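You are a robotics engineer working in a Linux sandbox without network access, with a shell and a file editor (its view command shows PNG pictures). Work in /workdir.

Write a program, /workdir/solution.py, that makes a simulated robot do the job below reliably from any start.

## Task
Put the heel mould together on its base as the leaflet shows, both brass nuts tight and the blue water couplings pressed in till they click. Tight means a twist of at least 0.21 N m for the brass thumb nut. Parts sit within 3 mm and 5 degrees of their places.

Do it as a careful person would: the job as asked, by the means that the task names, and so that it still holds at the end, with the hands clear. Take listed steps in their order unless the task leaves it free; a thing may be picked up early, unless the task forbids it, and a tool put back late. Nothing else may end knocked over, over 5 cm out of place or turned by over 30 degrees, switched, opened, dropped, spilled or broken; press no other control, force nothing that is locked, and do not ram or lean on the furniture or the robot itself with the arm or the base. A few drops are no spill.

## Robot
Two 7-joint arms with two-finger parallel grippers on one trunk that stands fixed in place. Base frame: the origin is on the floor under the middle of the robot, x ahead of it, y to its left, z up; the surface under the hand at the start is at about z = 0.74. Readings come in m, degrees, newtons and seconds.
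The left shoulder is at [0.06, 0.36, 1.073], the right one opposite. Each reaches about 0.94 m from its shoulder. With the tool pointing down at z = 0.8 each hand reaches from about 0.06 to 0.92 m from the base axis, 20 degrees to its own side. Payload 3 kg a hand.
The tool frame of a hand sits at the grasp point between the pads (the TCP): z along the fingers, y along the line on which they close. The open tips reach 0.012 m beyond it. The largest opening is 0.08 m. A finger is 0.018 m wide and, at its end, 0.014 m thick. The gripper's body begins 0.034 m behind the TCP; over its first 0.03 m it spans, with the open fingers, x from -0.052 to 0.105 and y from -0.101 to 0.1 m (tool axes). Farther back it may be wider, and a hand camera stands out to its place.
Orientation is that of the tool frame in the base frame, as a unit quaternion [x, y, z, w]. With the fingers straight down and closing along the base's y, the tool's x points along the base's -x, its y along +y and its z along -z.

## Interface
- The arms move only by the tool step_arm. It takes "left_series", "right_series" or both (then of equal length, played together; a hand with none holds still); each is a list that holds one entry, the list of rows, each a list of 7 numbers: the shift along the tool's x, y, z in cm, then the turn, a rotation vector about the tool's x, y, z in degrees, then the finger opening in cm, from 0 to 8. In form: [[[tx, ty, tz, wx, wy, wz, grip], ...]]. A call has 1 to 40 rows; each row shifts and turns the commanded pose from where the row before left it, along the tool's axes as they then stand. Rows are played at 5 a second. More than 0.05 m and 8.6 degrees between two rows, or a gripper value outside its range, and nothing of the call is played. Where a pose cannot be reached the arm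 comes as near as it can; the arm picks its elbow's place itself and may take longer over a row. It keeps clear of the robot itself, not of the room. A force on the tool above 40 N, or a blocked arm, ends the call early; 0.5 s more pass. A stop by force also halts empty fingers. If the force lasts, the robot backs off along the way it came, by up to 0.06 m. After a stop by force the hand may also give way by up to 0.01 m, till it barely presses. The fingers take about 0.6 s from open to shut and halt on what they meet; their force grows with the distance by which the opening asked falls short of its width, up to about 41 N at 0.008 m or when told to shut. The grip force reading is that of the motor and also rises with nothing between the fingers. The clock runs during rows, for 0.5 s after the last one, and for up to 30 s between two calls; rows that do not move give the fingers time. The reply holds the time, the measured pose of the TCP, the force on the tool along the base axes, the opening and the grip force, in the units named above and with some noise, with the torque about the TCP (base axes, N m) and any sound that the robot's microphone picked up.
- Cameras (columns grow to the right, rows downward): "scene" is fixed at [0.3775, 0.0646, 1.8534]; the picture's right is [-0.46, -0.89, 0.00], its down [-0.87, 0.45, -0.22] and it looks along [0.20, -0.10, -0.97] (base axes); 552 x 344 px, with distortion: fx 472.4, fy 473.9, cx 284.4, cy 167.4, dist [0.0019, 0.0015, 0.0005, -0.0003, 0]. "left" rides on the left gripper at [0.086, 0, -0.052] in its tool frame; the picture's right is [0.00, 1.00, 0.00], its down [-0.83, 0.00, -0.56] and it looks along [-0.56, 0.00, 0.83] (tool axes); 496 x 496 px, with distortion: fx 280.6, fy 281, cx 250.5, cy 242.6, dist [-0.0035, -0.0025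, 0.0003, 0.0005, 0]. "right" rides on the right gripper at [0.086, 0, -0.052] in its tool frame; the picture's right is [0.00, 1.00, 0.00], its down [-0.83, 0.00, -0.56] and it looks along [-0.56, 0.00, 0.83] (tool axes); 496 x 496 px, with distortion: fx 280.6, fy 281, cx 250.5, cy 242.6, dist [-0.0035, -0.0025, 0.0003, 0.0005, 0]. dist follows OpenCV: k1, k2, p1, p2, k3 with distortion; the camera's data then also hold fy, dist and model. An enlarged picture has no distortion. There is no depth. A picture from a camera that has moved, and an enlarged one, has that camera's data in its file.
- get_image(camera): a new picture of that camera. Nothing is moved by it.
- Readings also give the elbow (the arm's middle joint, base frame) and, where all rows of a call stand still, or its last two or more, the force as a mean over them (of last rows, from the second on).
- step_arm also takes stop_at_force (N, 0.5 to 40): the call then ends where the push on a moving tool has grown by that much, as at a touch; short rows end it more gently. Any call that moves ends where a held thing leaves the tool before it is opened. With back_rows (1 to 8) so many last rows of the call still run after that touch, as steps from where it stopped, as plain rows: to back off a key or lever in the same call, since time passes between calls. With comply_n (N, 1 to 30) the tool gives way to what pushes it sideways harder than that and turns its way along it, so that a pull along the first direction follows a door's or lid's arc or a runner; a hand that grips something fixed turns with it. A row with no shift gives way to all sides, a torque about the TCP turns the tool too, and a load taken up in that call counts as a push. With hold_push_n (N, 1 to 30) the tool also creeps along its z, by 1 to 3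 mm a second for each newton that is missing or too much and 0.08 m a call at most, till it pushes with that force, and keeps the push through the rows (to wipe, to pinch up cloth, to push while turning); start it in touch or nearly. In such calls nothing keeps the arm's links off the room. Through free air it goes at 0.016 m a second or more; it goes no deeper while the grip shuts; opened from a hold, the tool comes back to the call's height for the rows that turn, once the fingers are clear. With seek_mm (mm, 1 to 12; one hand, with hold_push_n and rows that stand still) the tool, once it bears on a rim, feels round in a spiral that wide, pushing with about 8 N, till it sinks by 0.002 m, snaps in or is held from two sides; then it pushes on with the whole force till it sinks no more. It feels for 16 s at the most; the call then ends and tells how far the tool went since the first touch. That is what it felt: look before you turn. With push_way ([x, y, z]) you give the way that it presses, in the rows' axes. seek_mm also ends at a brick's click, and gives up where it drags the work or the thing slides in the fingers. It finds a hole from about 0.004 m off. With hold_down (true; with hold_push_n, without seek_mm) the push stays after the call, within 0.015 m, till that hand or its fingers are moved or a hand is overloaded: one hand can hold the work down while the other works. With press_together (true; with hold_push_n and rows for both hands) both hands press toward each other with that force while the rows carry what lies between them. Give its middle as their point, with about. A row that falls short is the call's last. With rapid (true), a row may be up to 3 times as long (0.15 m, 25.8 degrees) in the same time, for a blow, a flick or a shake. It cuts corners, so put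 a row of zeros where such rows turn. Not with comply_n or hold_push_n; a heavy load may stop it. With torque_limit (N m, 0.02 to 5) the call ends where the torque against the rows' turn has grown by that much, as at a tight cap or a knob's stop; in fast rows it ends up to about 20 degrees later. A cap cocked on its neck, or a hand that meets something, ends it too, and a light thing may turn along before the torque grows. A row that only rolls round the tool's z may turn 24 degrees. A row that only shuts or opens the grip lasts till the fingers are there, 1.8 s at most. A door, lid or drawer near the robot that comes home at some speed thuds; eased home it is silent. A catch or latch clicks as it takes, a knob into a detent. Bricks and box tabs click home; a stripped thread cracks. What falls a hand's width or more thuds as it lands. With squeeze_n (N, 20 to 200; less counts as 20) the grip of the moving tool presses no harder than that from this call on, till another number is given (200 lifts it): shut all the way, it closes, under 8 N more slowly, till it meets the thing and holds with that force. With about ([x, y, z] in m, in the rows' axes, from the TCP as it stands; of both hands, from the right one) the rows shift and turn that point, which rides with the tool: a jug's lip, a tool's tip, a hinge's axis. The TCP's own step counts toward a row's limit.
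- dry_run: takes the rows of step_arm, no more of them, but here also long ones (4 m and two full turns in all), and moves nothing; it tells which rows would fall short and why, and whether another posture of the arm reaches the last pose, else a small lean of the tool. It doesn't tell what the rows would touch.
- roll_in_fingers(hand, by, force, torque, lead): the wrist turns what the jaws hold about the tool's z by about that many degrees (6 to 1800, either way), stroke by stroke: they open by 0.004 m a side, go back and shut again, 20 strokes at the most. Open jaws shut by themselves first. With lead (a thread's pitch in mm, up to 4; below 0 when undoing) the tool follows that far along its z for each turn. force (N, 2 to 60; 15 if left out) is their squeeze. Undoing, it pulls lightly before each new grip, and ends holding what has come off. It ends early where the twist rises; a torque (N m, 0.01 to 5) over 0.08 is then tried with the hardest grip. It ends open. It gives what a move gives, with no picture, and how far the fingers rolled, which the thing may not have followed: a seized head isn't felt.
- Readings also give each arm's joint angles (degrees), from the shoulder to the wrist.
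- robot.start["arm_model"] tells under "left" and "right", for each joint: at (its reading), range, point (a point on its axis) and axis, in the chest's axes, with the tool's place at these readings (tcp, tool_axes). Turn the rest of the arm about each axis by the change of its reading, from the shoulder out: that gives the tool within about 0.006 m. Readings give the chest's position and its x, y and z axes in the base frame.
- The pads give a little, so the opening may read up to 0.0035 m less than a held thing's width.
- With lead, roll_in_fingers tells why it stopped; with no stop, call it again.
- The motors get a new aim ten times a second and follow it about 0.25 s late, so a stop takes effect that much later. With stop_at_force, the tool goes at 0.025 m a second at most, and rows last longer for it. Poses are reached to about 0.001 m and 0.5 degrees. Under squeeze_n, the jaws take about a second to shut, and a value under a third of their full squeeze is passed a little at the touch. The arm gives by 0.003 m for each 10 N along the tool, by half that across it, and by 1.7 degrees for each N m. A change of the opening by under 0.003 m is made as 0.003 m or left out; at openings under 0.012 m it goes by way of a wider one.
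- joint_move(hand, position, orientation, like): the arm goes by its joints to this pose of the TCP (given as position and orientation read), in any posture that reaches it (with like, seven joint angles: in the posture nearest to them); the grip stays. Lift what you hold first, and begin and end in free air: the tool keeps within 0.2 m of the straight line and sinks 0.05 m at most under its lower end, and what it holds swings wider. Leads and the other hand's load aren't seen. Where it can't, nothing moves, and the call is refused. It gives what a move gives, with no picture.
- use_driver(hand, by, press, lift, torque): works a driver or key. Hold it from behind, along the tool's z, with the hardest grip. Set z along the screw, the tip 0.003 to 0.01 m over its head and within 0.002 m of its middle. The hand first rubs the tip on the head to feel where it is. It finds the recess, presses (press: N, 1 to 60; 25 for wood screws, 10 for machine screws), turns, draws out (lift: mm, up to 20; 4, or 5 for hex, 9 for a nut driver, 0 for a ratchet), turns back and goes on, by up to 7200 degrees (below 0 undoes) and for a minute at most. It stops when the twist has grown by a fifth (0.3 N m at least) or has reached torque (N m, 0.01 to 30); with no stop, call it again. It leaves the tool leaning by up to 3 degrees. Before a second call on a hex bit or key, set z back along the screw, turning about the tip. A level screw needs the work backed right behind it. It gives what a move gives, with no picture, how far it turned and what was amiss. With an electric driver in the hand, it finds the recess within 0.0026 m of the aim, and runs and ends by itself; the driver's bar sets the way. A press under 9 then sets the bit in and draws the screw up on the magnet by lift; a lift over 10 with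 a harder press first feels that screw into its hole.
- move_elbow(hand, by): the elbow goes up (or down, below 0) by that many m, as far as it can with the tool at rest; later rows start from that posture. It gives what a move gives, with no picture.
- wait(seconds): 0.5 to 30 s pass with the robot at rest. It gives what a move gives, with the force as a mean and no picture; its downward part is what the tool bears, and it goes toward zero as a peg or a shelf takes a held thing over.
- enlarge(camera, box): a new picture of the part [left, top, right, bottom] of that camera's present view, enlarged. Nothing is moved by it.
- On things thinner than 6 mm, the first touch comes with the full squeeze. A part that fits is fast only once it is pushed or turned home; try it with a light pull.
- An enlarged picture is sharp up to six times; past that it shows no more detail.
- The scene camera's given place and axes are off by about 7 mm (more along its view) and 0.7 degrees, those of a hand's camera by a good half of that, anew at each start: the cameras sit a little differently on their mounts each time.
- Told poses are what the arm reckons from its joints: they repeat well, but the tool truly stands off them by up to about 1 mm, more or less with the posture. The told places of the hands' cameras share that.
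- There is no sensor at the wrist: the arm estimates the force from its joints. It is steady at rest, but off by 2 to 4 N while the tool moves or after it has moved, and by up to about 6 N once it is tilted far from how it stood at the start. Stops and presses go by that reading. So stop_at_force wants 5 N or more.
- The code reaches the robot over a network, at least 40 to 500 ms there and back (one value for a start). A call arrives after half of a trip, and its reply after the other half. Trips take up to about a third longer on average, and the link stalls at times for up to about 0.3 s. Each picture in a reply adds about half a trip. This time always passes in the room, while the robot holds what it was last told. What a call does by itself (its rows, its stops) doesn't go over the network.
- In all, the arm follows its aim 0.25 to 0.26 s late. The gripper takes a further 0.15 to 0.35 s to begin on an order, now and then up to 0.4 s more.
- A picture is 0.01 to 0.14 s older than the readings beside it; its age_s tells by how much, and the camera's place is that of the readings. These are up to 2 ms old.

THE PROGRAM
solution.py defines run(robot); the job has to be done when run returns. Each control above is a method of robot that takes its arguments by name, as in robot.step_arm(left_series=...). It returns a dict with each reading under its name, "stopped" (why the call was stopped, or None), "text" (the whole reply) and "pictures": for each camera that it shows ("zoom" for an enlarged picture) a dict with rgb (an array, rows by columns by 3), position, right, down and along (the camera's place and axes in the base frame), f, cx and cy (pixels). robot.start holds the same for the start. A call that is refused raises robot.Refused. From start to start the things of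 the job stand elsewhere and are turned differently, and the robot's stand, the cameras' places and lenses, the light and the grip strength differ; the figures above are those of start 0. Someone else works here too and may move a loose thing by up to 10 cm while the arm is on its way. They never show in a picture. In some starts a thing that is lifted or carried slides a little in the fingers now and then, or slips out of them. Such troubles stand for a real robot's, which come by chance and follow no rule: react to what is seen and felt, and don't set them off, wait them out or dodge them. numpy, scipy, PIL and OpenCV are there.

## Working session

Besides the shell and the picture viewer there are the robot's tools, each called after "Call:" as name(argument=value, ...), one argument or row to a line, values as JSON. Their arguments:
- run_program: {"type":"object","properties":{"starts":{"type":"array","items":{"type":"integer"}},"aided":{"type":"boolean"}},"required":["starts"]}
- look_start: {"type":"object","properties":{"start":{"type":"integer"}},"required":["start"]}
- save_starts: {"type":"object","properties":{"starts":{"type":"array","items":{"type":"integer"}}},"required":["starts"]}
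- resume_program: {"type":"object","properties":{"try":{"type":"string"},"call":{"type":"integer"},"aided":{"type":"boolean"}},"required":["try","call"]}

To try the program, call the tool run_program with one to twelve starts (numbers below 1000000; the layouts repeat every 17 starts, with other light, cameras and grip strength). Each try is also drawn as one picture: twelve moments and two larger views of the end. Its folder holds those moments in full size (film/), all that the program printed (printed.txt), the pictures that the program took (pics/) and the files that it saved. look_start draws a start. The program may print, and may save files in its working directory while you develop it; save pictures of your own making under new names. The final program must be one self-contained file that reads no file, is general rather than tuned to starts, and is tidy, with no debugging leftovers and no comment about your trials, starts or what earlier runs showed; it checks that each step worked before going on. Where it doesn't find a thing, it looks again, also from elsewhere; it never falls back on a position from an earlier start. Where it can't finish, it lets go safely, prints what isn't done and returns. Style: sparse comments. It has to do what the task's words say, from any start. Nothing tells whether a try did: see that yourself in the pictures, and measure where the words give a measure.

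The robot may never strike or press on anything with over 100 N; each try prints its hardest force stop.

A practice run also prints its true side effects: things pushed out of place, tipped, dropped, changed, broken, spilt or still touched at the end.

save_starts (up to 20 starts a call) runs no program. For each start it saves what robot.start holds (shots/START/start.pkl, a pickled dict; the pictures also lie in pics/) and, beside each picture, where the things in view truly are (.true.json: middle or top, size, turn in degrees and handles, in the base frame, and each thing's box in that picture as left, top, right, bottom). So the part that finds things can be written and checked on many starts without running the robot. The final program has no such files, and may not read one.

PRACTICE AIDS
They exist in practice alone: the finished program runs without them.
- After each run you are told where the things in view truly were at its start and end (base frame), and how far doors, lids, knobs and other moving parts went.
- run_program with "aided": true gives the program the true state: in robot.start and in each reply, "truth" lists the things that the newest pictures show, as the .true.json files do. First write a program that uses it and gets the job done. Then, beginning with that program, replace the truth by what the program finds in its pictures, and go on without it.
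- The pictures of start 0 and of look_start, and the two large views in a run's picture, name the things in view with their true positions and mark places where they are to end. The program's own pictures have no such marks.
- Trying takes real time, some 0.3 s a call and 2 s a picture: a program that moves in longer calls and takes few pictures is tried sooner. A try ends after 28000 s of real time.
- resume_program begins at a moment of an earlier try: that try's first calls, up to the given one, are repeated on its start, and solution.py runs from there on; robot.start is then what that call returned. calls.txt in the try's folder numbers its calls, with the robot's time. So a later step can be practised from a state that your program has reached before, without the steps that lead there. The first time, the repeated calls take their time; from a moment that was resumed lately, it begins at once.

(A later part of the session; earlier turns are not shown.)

```bash
cd /workdir && cat src/f_plan.py src/b_parts.py
```

```text
PAD = np.array([0, 0, 3.3 * MM])
LEANS = (0, *(k * lean for lean in (8, 15, 20, 25, 30, 35, 40, 43, 46, 50, 55, 60) for k in (1, -1)))
SKEWS = (0, -12, 12, -23, 23, -34, 34)
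ROOM = 7 * MM
PLATE_LINE = 0.095
Goal = collections.namedtuple('Goal', 'cost pose settled slot')
Grips = collections.namedtuple('Grips', 'least arm pose opening R p cost')
Move = collections.namedtuple('Move', 'cost thing arm grasp held opening goal')
Pull = collections.namedtuple('Pull', 'cost arm opening start end')


def hand_cloud():
    """Points on the shut fingers and on the rest of the hand."""
    clouds = []
    for i, piece in enumerate(hand_pieces(0)):
        pitch, hull = (3 if i in (0, 2) else 5 if i < 8 else 14) * MM, ConvexHull(piece)
        points = []
        for triangle in piece[hull.simplices[hull.equations[:, 2] > -0.5]]:
            n = int(np.linalg.norm(triangle - np.roll(triangle, 1, 0), axis=1).max() / pitch * 1.5) + 1
            points.append(np.array([(a, b, n - a - b) for a in range(n + 1) for b in range(n + 1 - a)]) / n @ triangle)
        points = np.vstack(points)
        clouds.append(np.vstack([piece[hull.vertices], points[np.unique(np.round(points / pitch), axis=0, return_index=True)[1]]]))
    return np.vstack(clouds[:4]), np.vstack(clouds[4:])


FINGERS, PALM = hand_cloud()


def fingers(*openings):
    return np.vstack([FINGERS + np.outer(np.sign(FINGERS[:, 1] + 1e-6 * (np.arange(len(FINGERS)) - len(FINGERS) / 2)), Y) * opening / 2
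                      for opening in openings])


def stacked(poses):
    return np.array([pose.R for pose in poses]), np.array([pose.p for pose in poses])


def floors(points, R, p, relief, margins):
    """For many poses of a cloud: how low each can come from above, for each margin (mm) around the things."""
    _, first, back = np.unique(np.round(np.c_[R[:, :, :2].reshape(-1, 6) * 200, p[:, :2] / (0.5 * MM)]).astype(int), axis=0,
                               return_index=True, return_inverse=True)
    points, found = points.astype(np.float32), []
    for i in np.array_split(first, len(first) // 40 + 1):
        cloud = points @ np.swapaxes(R[i], 1, 2).astype(np.float32) + (p[i] * (1, 1, 0)).astype(np.float32)[:, None]
        cells = relief.cells(cloud)
        found.append(np.transpose([(relief.grown(m)[cells] - cloud[..., 2]).max(1, initial=-1) for m in margins]))
    return TABLE + np.vstack(found)[back.ravel()]


def crowding(points, R, p, relief, cost):
    """Adds to the cost of each pose how close the cloud comes to things; inf where it does not pass."""
    cost = cost.copy()
    for cloud in points[::12], points:
        alive = np.flatnonzero(cost < np.inf)
        if len(alive):
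            tight = floors(cloud, R[alive], p[alive], relief, (1, 3, 6)) > p[alive, 2:] - 1.3 * MM
            cost[alive] += np.where(tight[:, 0], np.inf, tight[:, 1:] @ (1.0, 0.4) * (cloud is points))
    return cost


def headroom(forearm, relief):
    return np.minimum(relief.gap(forearm, 28) - 0.058, relief.gap(forearm, 52) - 0.03).min(-1)


def reach_cost(arm, R, p, relief):
    cost, forearm = arm.posture(R, p)
    return np.where(headroom(forearm, relief) < 0, np.inf, cost)


def closing_ways(shape, pose):
    """Directions, level or nearly, in which the jaws might close on the part."""
    axis = pose.R[:, 2]
    if shape.period:
        ways = [*pose.R.T, *-pose.R.T]
    elif abs(axis[2]) > 0.99:
        ways = [level(degrees) for degrees in range(0, 360, 15)]
    else:
        ways = [turn(axis, degrees) @ unit(np.cross(axis, Z)) for degrees in range(0, 360, 15)]
        ways += [level(heading(axis) + degrees) for degrees in range(0, 360, 15) if degrees % 180 != 90 and shape.radius < 0.022]
    return [way for way in ways if abs(way[2]) < 0.35]


@functools.lru_cache(500)
def pad_places(shape, attitude_):
    """For a part in this attitude, its centre at the origin and the jaws closing along y: the width, and rows of
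    a lean, a place of the pads and a cost. A small part with no faces square to the jaws is simply pinched."""
    R = np.reshape(attitude_, (3, 3))
    skin, normals, extra = (shape.skin - shape.centre) @ R.T, shape.normals @ R[1], 0
    along, rows, full = skin[:, 1], [], None
    faces = [skin[(k * along > (k * along).max() - 0.8 * MM) & (k * normals > 0.98) & (np.abs(skin[:, 0]) < 0.05)] for k in (1, -1)]
    if not min(map(len, faces)):
        faces, extra = [grid(*[(-2 * MM, 0, 2 * MM)] * 3)], 4
    if np.ptp(along) > 0.062 or extra and shape.radius > 0.022:
        return 0, np.zeros((0, 5))
    lo, hi = np.vstack(faces).min(0), np.vstack(faces).max(0)
    offsets = np.arange(-13, 14) * 3 * MM
    pads = grid(offsets[(offsets > lo[0] - 5 * MM) & (offsets < hi[0] + 5 * MM)], [(along.max() + along.min()) / 2],
                np.arange(hi[2] + 8 * MM, max(lo[2] - 4 * MM, hi[2] - 0.04), -1.5 * MM))
    for lean in LEANS:
        borne = np.min([(np.abs((face - pads[:, None]) @ attitude(0, lean)[:, ::2]) < 7.8 * MM).all(2).sum(1) for face in faces], 0)
        full = full or max(1, 0.85 * borne.max())
        cost = extra + 2 * (1 - np.minimum(borne / full, 1)) + abs(lean) / 25 + 0.5 * (lean != 0) + np.abs(pads[:, 0]) / shape.play
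        rows.append(np.c_[np.full(len(pads), lean), pads, cost][borne > 0.3 * full])
    return np.ptp(along), np.vstack(rows)


def holds(shape, pose):
    """Tool poses that hold the part, with their costs, by the width that they close on."""
    found = collections.defaultdict(list)
    for way in closing_ways(shape, pose):
        across = unit(np.cross(way, Z))
        frame = Pose(np.c_[across, way, np.cross(across, way)], pose(shape.centre))
        R = frame.R.T @ pose.R
        width, rows = pad_places(shape, tuple(np.round(R if shape.period else swing(Z, R[:, 2]), 3).ravel() + 0.0))
        if len(rows):
            R = frame.R @ Rotation.from_rotvec(np.outer(np.radians(rows[:, 0]), Y)).as_matrix() @ DOWN
            found[round(width / 0.002) * 0.002].append((R, frame(rows[:, 1:4]) - R @ PAD, rows[:, 4] + 3 * abs(way[2])))
    return {width: [np.concatenate(column) for column in zip(*groups)] for width, groups in found.items()}


def tippings(shape, R, axis):
    """Turns about a level axis after which the part can be let go: the turn, that at which it settles, and a cost."""
    degrees, hull = np.arange(-200, 201), (shape.hull - shape.centre) @ R.T
    height = -(np.outer(np.cos(np.radians(degrees)), hull @ Z) + np.outer(np.sin(np.radians(degrees)), hull @ np.cross(Z, axis))).min(1)
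    bends = np.diff(np.sign(np.diff(height)))
    crests = np.r_[-200, degrees[1:-1][bends < 0], 200]
    for rest in degrees[1:-1][(bends > 0) & (np.abs(degrees[1:-1]) < 135) & (np.abs(degrees[1:-1]) > 5)]:
        toward = (rest - crests) * np.sign(rest)
        for short in (0, 8, 14, 20, 28):
            if short == 0 or short < toward[toward > 0].min() - 9:
                yield rest - np.sign(rest) * short, rest, short / 12 + 6 * (np.abs(toward).min() < 11)


class Planner:
    def __init__(self, bench, arms):
        self.bench, self.arms, self.failed = bench, arms, []

    def grudge(self, R, p):
        """The cost of being near tool poses that have failed."""
        return sum(penalty * (np.linalg.norm(p - pose.p, axis=1) < 0.02) * ramp((R * pose.R).sum((1, 2)), 2.8, 2.98)
                   for pose, penalty in self.failed)

    def grips(self, thing, without=(), suits=None, skews=(0,)):
        """Batches of ways to take a thing, the likeliest first. Jaws that come at a skew turn a block square as they shut,
        which gains reach but does only for moving it about."""
        shape, lying, batches = thing.shape, squared(thing.shape, thing.pose), []
        around, including = self.bench.relief(thing, *without), self.bench.relief(*without)
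        for skew in skews:
            pose = lying.turned(turn(Z, skew), lying(shape.centre))
            for width, (R, p, cost) in holds(shape, pose).items():
                face = np.ptp(pose(shape.skin) @ unit(np.cross(R[0, :, 1], Z)))
                opening = max(width, np.ptp(lying(shape.skin) @ R[0, :, 1])) + ROOM
                keep = suits(np.swapaxes(R, 1, 2) @ pose.R) if suits else np.ones(len(R), bool)
                if keep.any() and opening < OPEN and abs(skew) < 0.56 * heading((width, face)):
                    R, p, cost = R[keep], p[keep], cost[keep] + self.grudge(R[keep], p[keep]) + abs(skew) / 10
                    for arm in self.arms:
                        total = cost + reach_cost(arm, R, p, including)
                        order = np.argsort(total, kind='stable')[:(total < np.inf).sum()]
                        batches += [(Grips(total[i[0]], arm, pose, opening, R[i], p[i], total[i]), width)
                                    for i in np.split(order, 150 * 2 ** np.arange(10)) if len(i)]
        for grips, width in sorted(batches, key=lambda batch: batch[0].least):
            cost = crowding(fingers(grips.opening, width), grips.R, grips.p, around, grips.cost)
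            cost = crowding(PALM, grips.R, grips.p, including, cost)
            yield grips._replace(R=grips.R[cost < np.inf], p=grips.p[cost < np.inf], cost=cost[cost < np.inf])

    def moves(self, thing, goals, batches):
        """For each goal that the thing can be taken to in one grip, the best such move; the best of all comes first."""
        if not goals:
            return []
        relief, found = self.bench.relief(thing), {}
        (goal_R, goal_p), extra = stacked([goal.pose for goal in goals]), np.array([goal.cost for goal in goals])
        for least, arm, pose, opening, R, p, cost in batches:
            if found and least > min(move.cost for move in found.values()) - extra.min():
                break
            turns = goal_R @ pose.R.T
            z, y = (turns[:, 2] @ R[:, :, k].T for k in (2, 1))
            to, by = np.nonzero((z < -0.48) & (np.abs(y) < 0.36))
            if len(to):
                width = np.ptp(pose(thing.shape.skin) @ R[0, :, 1])
                there = turns[to] @ R[by], np.einsum('nij,nj->ni', turns[to], p[by] - pose.p) + goal_p[to]
                total = cost[by] + extra[to] + reach_cost(arm, *there, relief) + self.grudge(*there) + 0.4 * ramp(there[0][:, 0, 0], -1, 1)
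                total = crowding(PALM, *there, relief, crowding(fingers(width + 5 * MM, width), *there, relief, total))
                order = np.argsort(total)[:(total < np.inf).sum()]
                for i in order[np.unique(to[order], return_index=True)[1]]:
                    if to[i] not in found or total[i] < found[to[i]].cost:
                        grasp = Pose(R[by[i]], p[by[i]])
                        found[to[i]] = Move(total[i], thing, arm, grasp, grasp.inv() @ pose, opening, goals[to[i]])
        return sorted(found.values(), key=lambda move: move.cost)

    def into(self, thing, slots):
        """Moves that take a thing straight to one of the slots."""
        goals = [Goal(0.25 * short, pose.shifted(short * MM * Z), pose, slot) for slot in slots
                 for pose in thing.shape.copies(self.bench.place_of(slot)) for short in slot.shorts]
        most = np.cos(np.radians(1 if thing.shape is NUT else 61))
        return self.moves(thing, goals, self.grips(thing, suits=lambda held: (-held[:, 2, 2] > most) & (np.abs(held[:, 1, 2]) < 0.1)))

    def spots(self, thing, most):
        """Roomy places on the table within easy reach, with their costs."""
        rim = self.bench.rim
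        room = cv2.distanceTransform((self.bench.relief(thing).map[::2, ::2] == 0).astype(np.uint8), cv2.DIST_L2, 5) * CELL
        x, y = np.indices(room.shape) * CELL + np.reshape(Relief.LOW, (2, 1, 1))
        merit = np.minimum(room, 0.13) / 0.03 - np.hypot((x - 0.45) / 0.14, y / 0.2) ** 2 - 3 * ramp(rim, 0.12, 0.04)
        merit = ((merit + 20) * (rim > 0.04) * (room > min(thing.shape.radius, 0.03) + 0.02)).astype(np.float32)
        found = []
        while len(found) < most and merit.max() > 0:
            cell = np.unravel_index(merit.argmax(), merit.shape)
            found.append((np.array([x[cell], y[cell]]), (24.4 - merit[cell]) / 2))
            merit[np.hypot(x - x[cell], y - y[cell]) < 0.06] = 0
        return found

    def free_places(self, thing, turns, most):
        """Goals on free parts of the table. turns: the attitude in which it is let go, that in which it settles, and a cost."""
        shape, goals = thing.shape, []
        for (spot, price), (R, settled, cost) in itertools.product(self.spots(thing, most), turns):
            for yaw in range(0, 360, 15 if len(turns) < 9 else 45):
                goals.append(Goal(price + cost, *(shape.resting(turn(Z, yaw) @ each, spot, TABLE) for each in (R, settled)), None))
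        if not goals:
            return []
        R, p = stacked([goal.pose for goal in goals])
        close = floors(shape.skin[:300], R, p, self.bench.relief(thing), (12, 30, 50)) > p[:, 2:] + 2 * MM
        return [goal._replace(cost=goal.cost + 1.5 * near.sum()) for goal, near in zip(goals, close)
                if not near[0] and self.bench.top[cell_of(goal.pose(shape.skin[:60]))].all()]

    def resting_places(self, thing):
        """Those where it lies as it does now; if it is tilted, in one of the two nearest ways of resting."""
        R = squared(thing.shape, thing.pose).R
        rests = laid(thing.shape, R)
        turns = [(rests[0], rests[0], 0)]
        if angle(rests[0][2], R[2]) > 5:
            turns = [(rest, rest, 1 - rest[2, 2]) for rest in rests[:1 if thing.shape is PLATE else 2]] + [(R, rests[0], 8)]
        return self.free_places(thing, turns, 12 if thing.shape is PLATE else 5)

    def aside(self, thing):
        goals = self.resting_places(thing)
        moves = self.moves(thing, goals, self.grips(thing))
        if thing.shape in (CAVITY, LOCK) and (not moves or moves[0].cost > 8):
            moves = self.moves(thing, goals, self.grips(thing, skews=SKEWS))
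        return moves

    def tipped(self, thing):
        """Moves onto the table after which a thing stands more nearly upright."""
        shape, pose = thing.shape, squared(thing.shape, thing.pose)
        ways = [way for way in closing_ways(shape, pose) if 0 <= heading(way) + 1 < 180 and abs(way @ pose.R[:, 2]) + abs(way[2]) < 0.05]
        turns = [(turn(way, at) @ pose.R, turn(way, rest) @ pose.R, cost) for way in ways
                 for at, rest, cost in tippings(shape, pose.R, way) if (turn(way, rest) @ pose.R)[2, 2] > pose.R[2, 2] + 0.5]
        return self.moves(thing, self.free_places(thing, turns, 3), self.grips(thing))

    def unloading(self, move, held):
        """Moves that put down the part in the hand: where it came from if it stood firm there, or on a free spot."""
        thing = move.thing
        back = Goal(0 if lies_flat(thing.shape, thing.pose) or thing.pose.R[2, 2] > 0.99 else 12, thing.pose, thing.pose, None)
        grips = Grips(0, move.arm, thing.pose, move.opening, *stacked([thing.pose @ held.inv()]), np.zeros(1))
        return self.moves(thing, [back] + self.resting_places(thing), [grips]) or [move._replace(goal=back)]

    def by_way_of_table(self, thing, slots):
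        """Moves onto the table from where the thing can be taken to a slot, or else is more nearly upright or can be tipped so."""
        start, found, lying = thing.pose, [], thing.pose.R[2, 2] < 0.9
        for moves in self.tipped(thing) if lying else [], self.aside(thing):
            tried, good = set(), 0
            for move in sorted(moves, key=lambda move: move.cost - 2 * move.goal.settled.R[2, 2]):
                settled = move.goal.settled
                key = (*np.round(settled(thing.shape.middle)[:2], 2), *np.round(1.5 * settled.R[:, 2]))
                if key not in tried and len(tried) < (8 if found else 20) and good < 3:
                    tried.add(key)
                    thing.pose = settled
                    onward = self.into(thing, slots)
                    if onward or settled.R[2, 2] > start.R[2, 2] + 0.4 or lying and not found and self.tipped(thing):
                        found.append(move._replace(cost=move.cost + (onward[0].cost if onward else 50 - 20 * settled.R[2, 2])))
                    thing.pose, good = start, good + bool(onward)
        return sorted(found, key=lambda move: move.cost)

    def can_take(self, thing, without=()):
        return any(len(grips.cost) for grips in self.grips(thing, without, skews=SKEWS if thing.shape in (CAVITY, LOCK) else (0,)))

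    def pulls(self, plate, without=()):
        """Ways to draw the plate toward the base, with fingers behind its edge or behind one of its rings."""
        base, found = self.bench.base.pose, []
        pose = base.inv() @ PLATE.nearest(plate.pose, base)
        around, including = self.bench.relief(plate, *without), self.bench.relief(*without)
        hooks = [(OPEN, 0.026, 3 * MM, 12 * MM, np.arange(-6, 7) * 0.015), (0, 0.026, 3 * MM, 12 * MM, np.arange(-8, 9) * 0.015),
                 (0, 0.009, 15 * MM, 19 * MM, np.array([-PORT_Y, PORT_Y]) * MM)]

        def behind(along):
            return pose((0, along, 0))[0] - PLATE_LINE
        for (opening, catch, low, high, places), yaw, lean in itertools.product(hooks, (0, 180), LEANS):
            R, tips, stops, cost = attitude(yaw, lean), fingers(opening), [], []
            height = low - (tips @ R[2]).min()
            x = PLATE_LINE + catch - (tips @ R[0])[tips @ R[2] + height < high].min()
            for along in places:
                feet = along + np.array([-1, 1]) * (opening / 2 + 7 * MM)
                if abs(along) < opening / 2 - 5 * MM:
                    stop, gain = 0, behind(0) + abs(behind(feet[0]) - behind(feet[1]))
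                else:
                    inner, gain = min(feet, key=abs), min((behind(np.sign(along) * 0.143) + 0.014) / 2, behind(0))
                    stop = behind(inner) - gain * (1 + abs(inner) / 0.143)
                back = max(map(behind, feet)) + 5 * MM
                stops.append([(x + way, pose((0, along, 0))[1], height) for way in (back, (back + stop) / 2, stop)])
                cost.append(abs(lean) / 25 + abs(along) / 0.05 + (opening == 0) + low / 0.005 - gain / 0.005 if gain > 3 * MM else np.inf)
            stops, Rs, sink = base(stops), np.tile(base.R @ R, (len(stops), 1, 1)), -3.5 * MM * (low > 0.01) * Z
            for arm in self.arms:
                total = np.array(cost)
                for i, relief in enumerate((including, around, around)):
                    total = total + reach_cost(arm, Rs, stops[:, i], relief) * (i == 0 or 1e-9)
                    total = crowding(np.vstack([tips, PALM]), Rs, stops[:, i], relief, total)
                found += [Pull(total[i], arm, opening, Pose(Rs[i], stops[i, 0] + sink), Pose(Rs[i], stops[i, 2] + sink))
                          for i in np.flatnonzero(total < np.inf)]
        return sorted(found, key=lambda pull: pull.cost)


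TABLE = 0.74
HOLE_Y, PORT_Y, BUSH_Y, STUD_Y = 32.4, 64, 96, 128
PLATE_Z = 83.6
SIDES = (turn(Y, 90), turn(Y, -90), turn(X, 90), turn(X, -90))


def make_base():
    s = Shape('base', 4).box((-45, -150, 0), (45, 150, 20), DARK).frame(45, 150, 20).box((-28, -3, 20), (28, 3, 32.4), DARK)
    for k in (-1, 1):
        s.box((k * 27.4, -82, 20), (k * 35.4, 82, 32.4), DARK).box((-28, k * 76, 20), (28, k * 82, 32.4), DARK)
        for x, z in ((27.4, 20), (28.9, 32.4), (33.9, 32.4)):
            s.line((k * x, -72, z), (k * x, 72, z))
        s.ring(8.25, 20, (0, k * HOLE_Y)).bore([(8.25, 6), (8.25, 20.5)], (0, k * HOLE_Y))
        s.lathe([(12, 20), (12, 32.5)], BRASS, (0, k * BUSH_Y), (1,), (0,)).ring(8.05, 32.5, (0, k * BUSH_Y))
        s.bore([(7.2, 6), (7.2, 31.2), (8.2, 32.8)], (0, k * BUSH_Y))
        s.lathe([(9, 20), (9, PLATE_Z)], GREY, (0, k * STUD_Y), (1,), (0,))
        s.lathe([(4, PLATE_Z), (4, 110), (3, 111.6)], GREY, (0, k * STUD_Y), (2,), (0,))
        s.ring(4.9, 21.2, (-33, k * 138)).ring(4.9, 21.2, (33, k * 138))
    return s.done(period=180)


def make_plate():
    s = Shape('cover plate', 4).box((-26, -143, 0), (26, 143, 12)).frame(26, 143, 12).frame(26, 143, 0)
    s.pieces = [corners((-26, y, 0), (26, y + 26, 12)) * MM for y in range(-143, 143, 26)]
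    for k in (-1, 1):
        for y, r in ((HOLE_Y, 5.75), (BUSH_Y, 7.3), (STUD_Y, 4.7)):
            s.ring(r, 12, (0, k * y)).bore([(r, -1), (r, 13)], (0, k * y))
        s.lathe([(8.8, 12), (8.8, 16)], BLUE, (0, k * PORT_Y), (0, 1)).ring(4.8, 16, (0, k * PORT_Y))
        s.bore([(4.05, -1), (4.05, 15), (4.9, 16.3)], (0, k * PORT_Y))
    return s.done(period=180)


def make_cavity():
    """The open face is toward +x."""
    s = Shape('cavity block').box((-14.5, -27, 0), (14.5, 27, 52)).posts(14.5, 27, 0, 52)
    s.bore([(8.5, -1), (8.5, 10), (5, 11), (6, 20), (21.5, 46), (21.5, 53)], (14.5, 0))
    for z, r, depth in ((0, 8.5, 10), (52, 21.5, 46)):
        s.line((-14.5, -27, z), (-14.5, 27, z)).ring(r, z, (14.5, 0), (90, 270))
        for k in (-1, 1):
            s.line((-14.5, k * 27, z), (14.5, k * 27, z)).line((14.5, k * 27, z), (14.5, k * r, z))
            s.line((14.5, k * r, z), (14.5, k * r, depth))
    return s.done((0, 180, *SIDES), 360)


def make_leaflet():
    """The foot edge lies along y; the sheet leans back toward +x."""
    s, up = Shape('leaflet', 8), turn(Y, -58) @ X
    s.line((0, -210, 2), (0, 210, 2)).coat(np.array([up * t + Y * y for t, y in grid((4, 12), range(-205, 206, 10))]), Z, GREY)
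    for k in (-1, 1):
        s.line(k * 210 * Y, k * 210 * Y + 150 * up)
    for t in range(0, 310, 3):
        s.boxes.append((np.array([t * up[0], -211, 0]) * MM, np.array([(t + 3) * up[0] + 1, 211, (t + 3) * up[2]]) * MM))
    s.pieces = [corners(*box) for box in s.boxes] + [corners((0.16, -0.211, 0), (0.2, 0.211, 0.26))]
    s.hull, s.middle, s.radius, s.boxes = np.vstack(s.pieces), np.zeros(3), 0.25, []
    return s


BASE, PLATE, CAVITY, LEAFLET = make_base(), make_plate(), make_cavity(), make_leaflet()
RACK = (Shape('rack', 4).box((-22, -82, 0), (22, 82, 26), WOOD).frame(22, 82, 26).frame(22, 82, 0)
        .bore([(7.6, 4), (7.6, 27)], (0, -60)).bore([(7.6, 4), (7.6, 27)], (0, 60)).bore([(6, 4), (6, 27)]).done(period=180))
PIN = (Shape('core pin', 2).lathe([(7, 0), (7.9, 1.5), (7.9, 23.6), (7, 24.6)], DARK, rings=(1, 2, 3), tubes=(1,))
       .lathe([(1.8, 24.6), (1.8, 35), (1, 36)], GREY, tubes=(0,)).done((0, 90)))
LOCK = (Shape('locking block').box((-7, -27, 4), (7, 27, 41.5), BRASS).frame(7, 27, 4).frame(7, 27, 41.5).posts(7, 27, 4, 41.5)
        .box((-5, -25, 0), (5, 25, 4), BRASS).frame(5, 25, 0).box((-6.5, -26.5, 41.5), (6.5, 26.5, 42), BRASS).frame(6.5, 26.5, 42)
        .done((0, 180, SIDES[0], SIDES[2]), 180))
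SEAT = (Shape('seat core').lathe([(19, 0), (21, 2), (21, 5.4)], DARK, rings=(0,))
        .lathe([(24, 5.4), (24, 15.5), (23.1, 16.5)], DARK, rings=(0, 1, 2), tubes=(0,))
        .ring(7.5, 16.5).ring(6.5, 0).bore([(6.5, -1), (6.5, 15.5), (7.7, 16.8)]).done((0, 180, 90)))
PILLAR = Shape('guide pillar').lathe([(5, 0), (7, 3), (7, 93), (5, 96)], GREY, rings=(0, 3), tubes=(1,)).done((90, 0))
NUT = (Shape('thumb nut', 2).lathe([(8.8, 0), (8.8, 7.8)], BRASS, rings=(0,), tubes=(0,))
       .lathe([(15.2, 7.8), (15.2, 17.8), (14, 19)], BRASS, rings=(0, 1, 2), tubes=(0,))
       .ring(5.1, 19).ring(5.1, 0).bore([(5.1, -1), (5.1, 20)]).done((0, 180, 90, 50.5)))
SPRUE = (Shape('sprue bush', 2).lathe([(4, 0), (5.15, 2), (5.15, 20.2)], COPPER, rings=(0,), tubes=(1,))
         .lathe([(11, 20.2), (11, 32.2), (10, 33.4)], COPPER, rings=(0, 1, 2), tubes=(0,))
         .ring(2.9, 33.4).bore([(2.9, 25), (2.9, 34)]).done((0, 180, 90, 72)))
COUPLING = (Shape('water coupling', 2).lathe([(2.9, 0), (3.85, 1.4), (3.85, 11)], BRASS, rings=(0, 2), tubes=(1,))
            .lathe([(8.5, 11), (8.5, 27.1), (6.8, 29)], BLUE, rings=(0, 1, 2), tubes=(0,))
            .lathe([(4.4, 29), (4.4, 33.5), (3.4, 35)], BRASS, rings=(0, 2), tubes=(0,)).done((90, 0, 180)))


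def hand_pieces(opening):
    """Convex pieces of the gripper in its own frame: four of the fingers, then body, sensor box, camera and wrist."""
    w, pieces = opening / MM / 2, []
    for k in (-1, 1):
        knuckle = corners((-9.3, k * (w + 6), -6), (9.3, k * (w + 14.5), -5))
        pieces.append(np.vstack([knuckle, corners((-8.8, k * w, -5.5), (8.8, k * (w + 13), 12))]))
        pieces.append(np.vstack([knuckle, corners((-10.5, k * (w + 11), -35), (10.5, k * (w + 26.5), -24))]))
    pieces += [corners((-22, -104, -100), (22, 104, -32.5)), corners((-54, -19.5, -85), (-20, 19.5, -42.5)),
               corners((-13, -13, -27), (13, 13, -1)) @ turn(Y, -34.2).T + (86, 0, -52),
               np.vstack([corners((80, -7, -77), (84, 7, -64)), corners((20, -7, -102), (24, 7, -89))]),
               corners((-35, -112, -140), (35, 112, -100)),
               np.vstack([circle(52, z, (0, 0), 12) for z in (-102, -260)])]
    return [piece * MM for piece in pieces]


class Slot:
    """A part's place on its host. entry: the height over it from which the part is guided;
    aside: how far outward it comes down; shorts: the heights over it at which it may be let go;
    tight: the height below which it has to be pressed or screwed."""

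    def __init__(self, shape, host, y, z, entry, yaw=0, aside=0, shorts=(0,), tight=0):
        self.shape, self.host, self.entry, self.shorts, self.tight = shape, host, entry * MM, shorts, tight * MM
        self.local, self.aside = Pose(turn(Z, np.sign(y) * yaw), (0, y * MM, z * MM)), np.sign(y) * aside * MM * Y
        self.name = shape.name if y == 0 else f'{shape.name} at {y:+.0f} mm'


def pair(shape, host, y, *sizes, **more):
    return [Slot(shape, host, k * y, *sizes, **more) for k in (1, -1)]


STEPS = [pair(PIN, BASE, HOLE_Y, 6, 14, shorts=(0, 3, 6)),
         pair(CAVITY, BASE, HOLE_Y - 14.5, 20, 22, 90), pair(CAVITY, BASE, HOLE_Y + 14.5, 20, 52, -90, 2),
         pair(LOCK, BASE, 68.8, 20, 52, 90, 2), pair(SEAT, BASE, HOLE_Y, 66.6, 5.4),
         pair(PILLAR, BASE, BUSH_Y, 6, 26.5), [Slot(PLATE, BASE, 0, PLATE_Z, 28)], pair(NUT, PLATE, STUD_Y, 12, 16, tight=11.5),
         pair(SPRUE, PLATE, HOLE_Y, -8.2, 20.2, shorts=(0, 4, 8), tight=16.5), pair(COUPLING, PLATE, PORT_Y, 5, 11, shorts=(0, 4), tight=8)]
```

```bash
cd /workdir && cat src/c_arm.py; cat e10.py; cat res.sh
```

```text
DOWN = np.diag([-1.0, 1.0, -1.0])
OPEN = 0.08
EASY_JOINTS = (0, -25, 0, 137, 0, 68, 0)


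class Trouble(Exception):
    """A step did not go as planned."""


class Mishap(Trouble):
    """A part slipped or was moved, through no fault of the plan."""


class Halt(Exception):
    """The job cannot go on."""


def attitude(yaw, lean=0.0):
    """Fingers down, the camera toward the robot at yaw 0; a lean over 0 lifts the camera's side."""
    return turn(Z, yaw) @ turn(Y, lean) @ DOWN


class Arm:
    def __init__(self, robot, state, side):
        self.robot, self.state, self.side = robot, state, side
        model = state['arm_model'][side]
        self.shoulder = np.add(state['chest position'], model['point'][0])
        self.sign, self.sense = np.sign(self.shoulder[1]), -np.sign(np.dot(model['axis'][6], model['tool_axes'][2]))
        self.rolls = np.sort(self.sense * np.array(model['range'][6]))
        self.grip, self.aim, self.snaps = OPEN, self.pose, 0
        picture = state['pictures'][side]
        camera = np.transpose([picture['right'], picture['down'], picture['along']])
        self.lens = self.pose.inv() @ Pose(Rotation.from_matrix(camera).as_matrix(), picture['position'])
        self.mount, self.cast = Pose(), colour_cast(picture['rgb'])

    def read(self, name):
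        return np.array(self.state[f'{self.side}_{name}'], float)

    @property
    def pose(self):
        return Pose(Rotation.from_quat(self.read('orientation')).as_matrix(), self.read('position'))

    def call(self, control, **arguments):
        try:
            reply = getattr(self.robot, control)(**arguments)
        except self.robot.Refused as refusal:
            raise Trouble(f'the robot refused: {refusal}')
        self.state.update({k: v for k, v in reply.items() if k != 'pictures'})
        if 'heard' in reply['text']: note('  HEARD', heard(self), self.state['clock'])
        self.snaps += any(sound in reply['text'] for sound in ('snap', 'click'))
        return reply

    def act(self, control, **arguments):
        """A control that moves the hand by itself."""
        reply = self.call(control, hand=self.side, **arguments)
        self.aim = self.pose
        return reply

    def split(self, pose):
        """The tool's tilt and its yaw, counted the way round that the last joint allows."""
        tilt = swing(-Z, pose.R[:, 2])
        middle = heading(pose.p - self.shoulder) + self.rolls.mean()
        return rotvec(tilt), middle + wrap(heading(-tilt.T @ pose.R[:, 0]) - middle)

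    def posture(self, R, p):
        """For many tool poses: how awkward each is (inf if out of reach), and points in the wrist and forearm."""
        z = R[..., 2]
        wrist = flange = p - 0.207 * z - self.shoulder
        for _ in range(6):
            span = np.linalg.norm(wrist, axis=1, keepdims=True)
            out = wrist / span
            up = unit(Z - out * out[:, 2:])
            drop = np.arccos(np.clip((0.3928 ** 2 + span ** 2 - 0.3266 ** 2) / (2 * 0.3928 * span), -1, 1)) + np.radians(12.1)
            forearm = out * np.cos(drop) - up * np.sin(drop)
            back = unit(z * (forearm * z).sum(1, keepdims=True) - forearm)
            wrist = 0.3 * wrist + 0.7 * (flange + 0.088 * back)
        span = np.linalg.norm(wrist, axis=1)
        bend = np.degrees(np.arccos(np.clip((forearm * z).sum(1), -1, 1)))
        roll = np.degrees(np.arctan2((R[..., 1] * back).sum(1), (R[..., 0] * back).sum(1)))
        roll = np.abs(wrap(roll - self.rolls.mean())) - np.ptp(self.rolls) / 2
        near = np.linalg.norm((p - self.shoulder)[:, :2], axis=1)
        twist = np.degrees(np.arccos(np.clip((np.cross(back, z) * np.cross(out, up)).sum(1), -1, 1)))
        cost = (1.5 * ramp(span, 0.68, 0.716) + ramp(span, 0.36, 0.27) + ramp(bend, 30, 12) + 1.5 * ramp(roll, -40, -12)
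                + 4 * ramp(twist, 55, 110) + ramp(near, 0.42, 0.3) + 2 * ramp(-p[:, 1] * self.sign, 0, 0.3))
        cost[(span > 0.716) | (span < 0.27) | (bend < 12) | (bend > 150) | (roll > -12) | (twist > 130) | (near < 0.3)] = np.inf
        self.dbg = span, bend, roll
        return cost, self.limb(self.shoulder + wrist, forearm, np.cross(back, z))

    def limb(self, wrist, along, hinge):
        return np.stack([wrist - a * along + b * self.sign * hinge for a in (0, 0.08, 0.16) for b in (0, 0.075)], -2)

    @property
    def forearm(self):
        """Those points as they stand now, by the joints' readings."""
        bend, roll = self.read('joint angles')[5:]
        back, z = self.pose.R @ level(self.sense * roll), self.pose.R[:, 2]
        return self.limb(self.pose.p - 0.207 * z + 0.088 * back, turn(np.cross(back, z), bend) @ z, np.cross(back, z))

    def between(self, a, b, step, bend):
        (tilt_a, yaw_a), (tilt_b, yaw_b) = self.split(a), self.split(b)
        tilting, yawing = np.degrees(np.linalg.norm(tilt_b - tilt_a)), abs(yaw_b - yaw_a)
        turning = np.sqrt(tilting ** 2 + yawing ** 2 + tilting * yawing * max(map(np.linalg.norm, (tilt_a, tilt_b))))
        n = int(np.ceil(max(np.linalg.norm(b.p - a.p) / step, turning / bend, 1)))
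        return [Pose(Rotation.from_rotvec(tilt_a + t * (tilt_b - tilt_a)).as_matrix() @ attitude(yaw_a + t * (yaw_b - yaw_a)),
                     a.p + t * (b.p - a.p)) for t in np.arange(1, n + 1) / n]

    def rows(self, stops, step, bend):
        rows, at = [], self.aim
        for stop in stops:
            for pose in self.between(at, stop, step, bend):
                move, at = at.inv() @ pose, pose
                rows.append([*(move.p * 100), *np.degrees(rotvec(move.R)), self.grip * 100])
        return np.array(rows).tolist()

    def play(self, rows, end, **options):
        """Rows start from the commanded pose, which is not told: it is reckoned, and drawn toward the readings."""
        for i in range(0, len(rows), 40):
            reply = self.call('step_arm', **{self.side + '_series': [rows[i:i + 40]]}, **options)
            if reply['stopped']:
                break
        miss = np.r_[self.pose.p - end.p, rotvec(self.pose.R @ end.R.T)]
        lost = reply['stopped'] or 'hold_push_n' in options or np.linalg.norm(miss[:3]) > 6 * MM
        self.aim = self.pose if lost else end.twisted(0.25 * miss, end.p)
        return reply

    def look(self, point, span):
        """An enlarged picture about the point, that wide there."""
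        picture = self.state['pictures'][self.side]
        q = (self.pose @ self.lens @ self.mount).local(point)
        size = np.array(picture['rgb'].shape[1::-1]) - 1
        half = np.clip(span / 2 * picture['f'] / q[2], size.min() / 12 + 1, size.min() / 2)
        middle = np.clip(np.array([picture['cx'], picture['cy']]) + picture['f'] * q[:2] / q[2], half, size - half)
        return self.view(*(middle - half), *(middle + half))

    def view(self, *box):
        note_view(self)
        return View(self.robot.enlarge(camera=self.side, box=[int(v) for v in box])['pictures']['zoom'], self)

    def aiming(self, point, distance, R):
        """The tool pose in which the camera looks straight at the point."""
        return Pose(R, point - R @ self.lens(distance * Z))

    def go(self, *stops, step=0.04, bend=8.0, **options):
        return self.play(self.rows(stops, step, bend), stops[-1], **options)

    def can(self, *stops):
        """Whether the robot says that it reaches all of these in turn."""
        try:
            reply = self.robot.dry_run(**{self.side + '_series': [self.rows(stops, 0.25, 40)]})
        except self.robot.Refused:
            note('  dry refused')
            return False
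        if 'fall short' in reply['text']: note('  short', reply['text'][:200])
        return 'fall short' not in reply['text']

    def stay(self, n=2, **options):
        return self.go(*[self.aim] * n, **options)

    def open(self, width):
        self.grip = float(np.clip(width, 0, OPEN))
        self.stay(4)

    def press(self, force, aside):
        """Pushes straight down, however the tool leans, and shifts aside meanwhile."""
        return self.go(*[self.aim.shifted(aside)] * 6, hold_push_n=force, push_way=(-self.aim.R[2]).tolist())

    @property
    def width(self):
        return float(self.read('gripper_width'))

    @property
    def home(self):
        return Pose(attitude(self.sign * 20), (0.45, self.sign * 0.5, TABLE + 0.38))

    @property
    def swivel(self):
        """How far the elbow has swung aside from its highest place."""
        out = unit(self.pose((0, 0, -0.207)) - self.shoulder)
        return angle(np.cross(out, Z), np.cross(out, self.read('elbow') - self.shoulder))

    @property
    def is_wound(self):
        return self.swivel > 30 or np.abs(self.read('joint angles')[[0, 2]]).max() > 65

    def unwind(self):
        self.act('joint_move', position=self.home.p.tolist(), orientation=Rotation.from_matrix(self.home.R).as_quat().tolist(),
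                 like=list(EASY_JOINTS))

    def effort(self, pose):
        return np.linalg.norm(pose.p - self.pose.p) + abs(self.split(pose)[1] - self.split(self.pose)[1]) / 300


def run(robot):
    import random
    job = Job(robot); W = job.worker; play = Arm.play; seen = []; count = collections.Counter()
    def dropping(arm, rows, end, **options):
        if W.held and W.move.thing.shape is not PLATE and not options and np.abs(np.array(rows)[:, :2]).sum() > 8 and not any(m is W.move for m in seen):
            seen.append(W.move); shape = W.move.thing.shape
            moving = np.flatnonzero(np.linalg.norm(np.array(rows)[:, :2], axis=1) > 0.3)
            if W.move.goal.slot and not count[shape] and sum(count.values()) < 5 and len(moving) and random.random() < (0.45 if shape is PILLAR else 0.1 if shape is CAVITY else 0.25):
                count[shape] += 1
                k = int(moving[0] + min(1, random.uniform(0.15, 1.25)) * (moving[-1] + 2 - moving[0]))
                w = min(8, arm.width * 100 + 1.5)
                rows = rows[:k] + [r[:6] + [w] for r in rows[k:k + 1]] + [[0] * 6 + [w]] * 3 + [[0] * 6 + [0.0]] * 5
                reply = play(arm, rows, end); arm.aim = arm.pose
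                note('INJECT Retry', shape.name, arm.pose.p.round(3), arm.width, arm.state['clock'])
                return reply
        return play(arm, rows, end, **options)
    Arm.play = dropping
    try:
        job.survey()
        job.assemble()
    except (Trouble, Halt) as trouble:
        print('Giving up:', trouble)
    job.finish()
#!/bin/bash
# res.sh TRY CLOCK [body.py] : builds solution.py that resumes from that checkpoint; prints the call number
cat src/[a-y]_*.py > solution.py
cat >> solution.py <<EOT

def run(robot):
    job = restore(robot, '$1/ck_$2.pkl')
    try:
        body(job)
    except (Trouble, Halt) as trouble:
        print('Giving up:', trouble)
        job.finish()
def body(job):
    job.assemble(); job.finish()
EOT
[ -n "$3" ] && cat $3 >> solution.py
grep -n " $2" runs/$1/calls.txt | cut -c1-100 | tail -3
```

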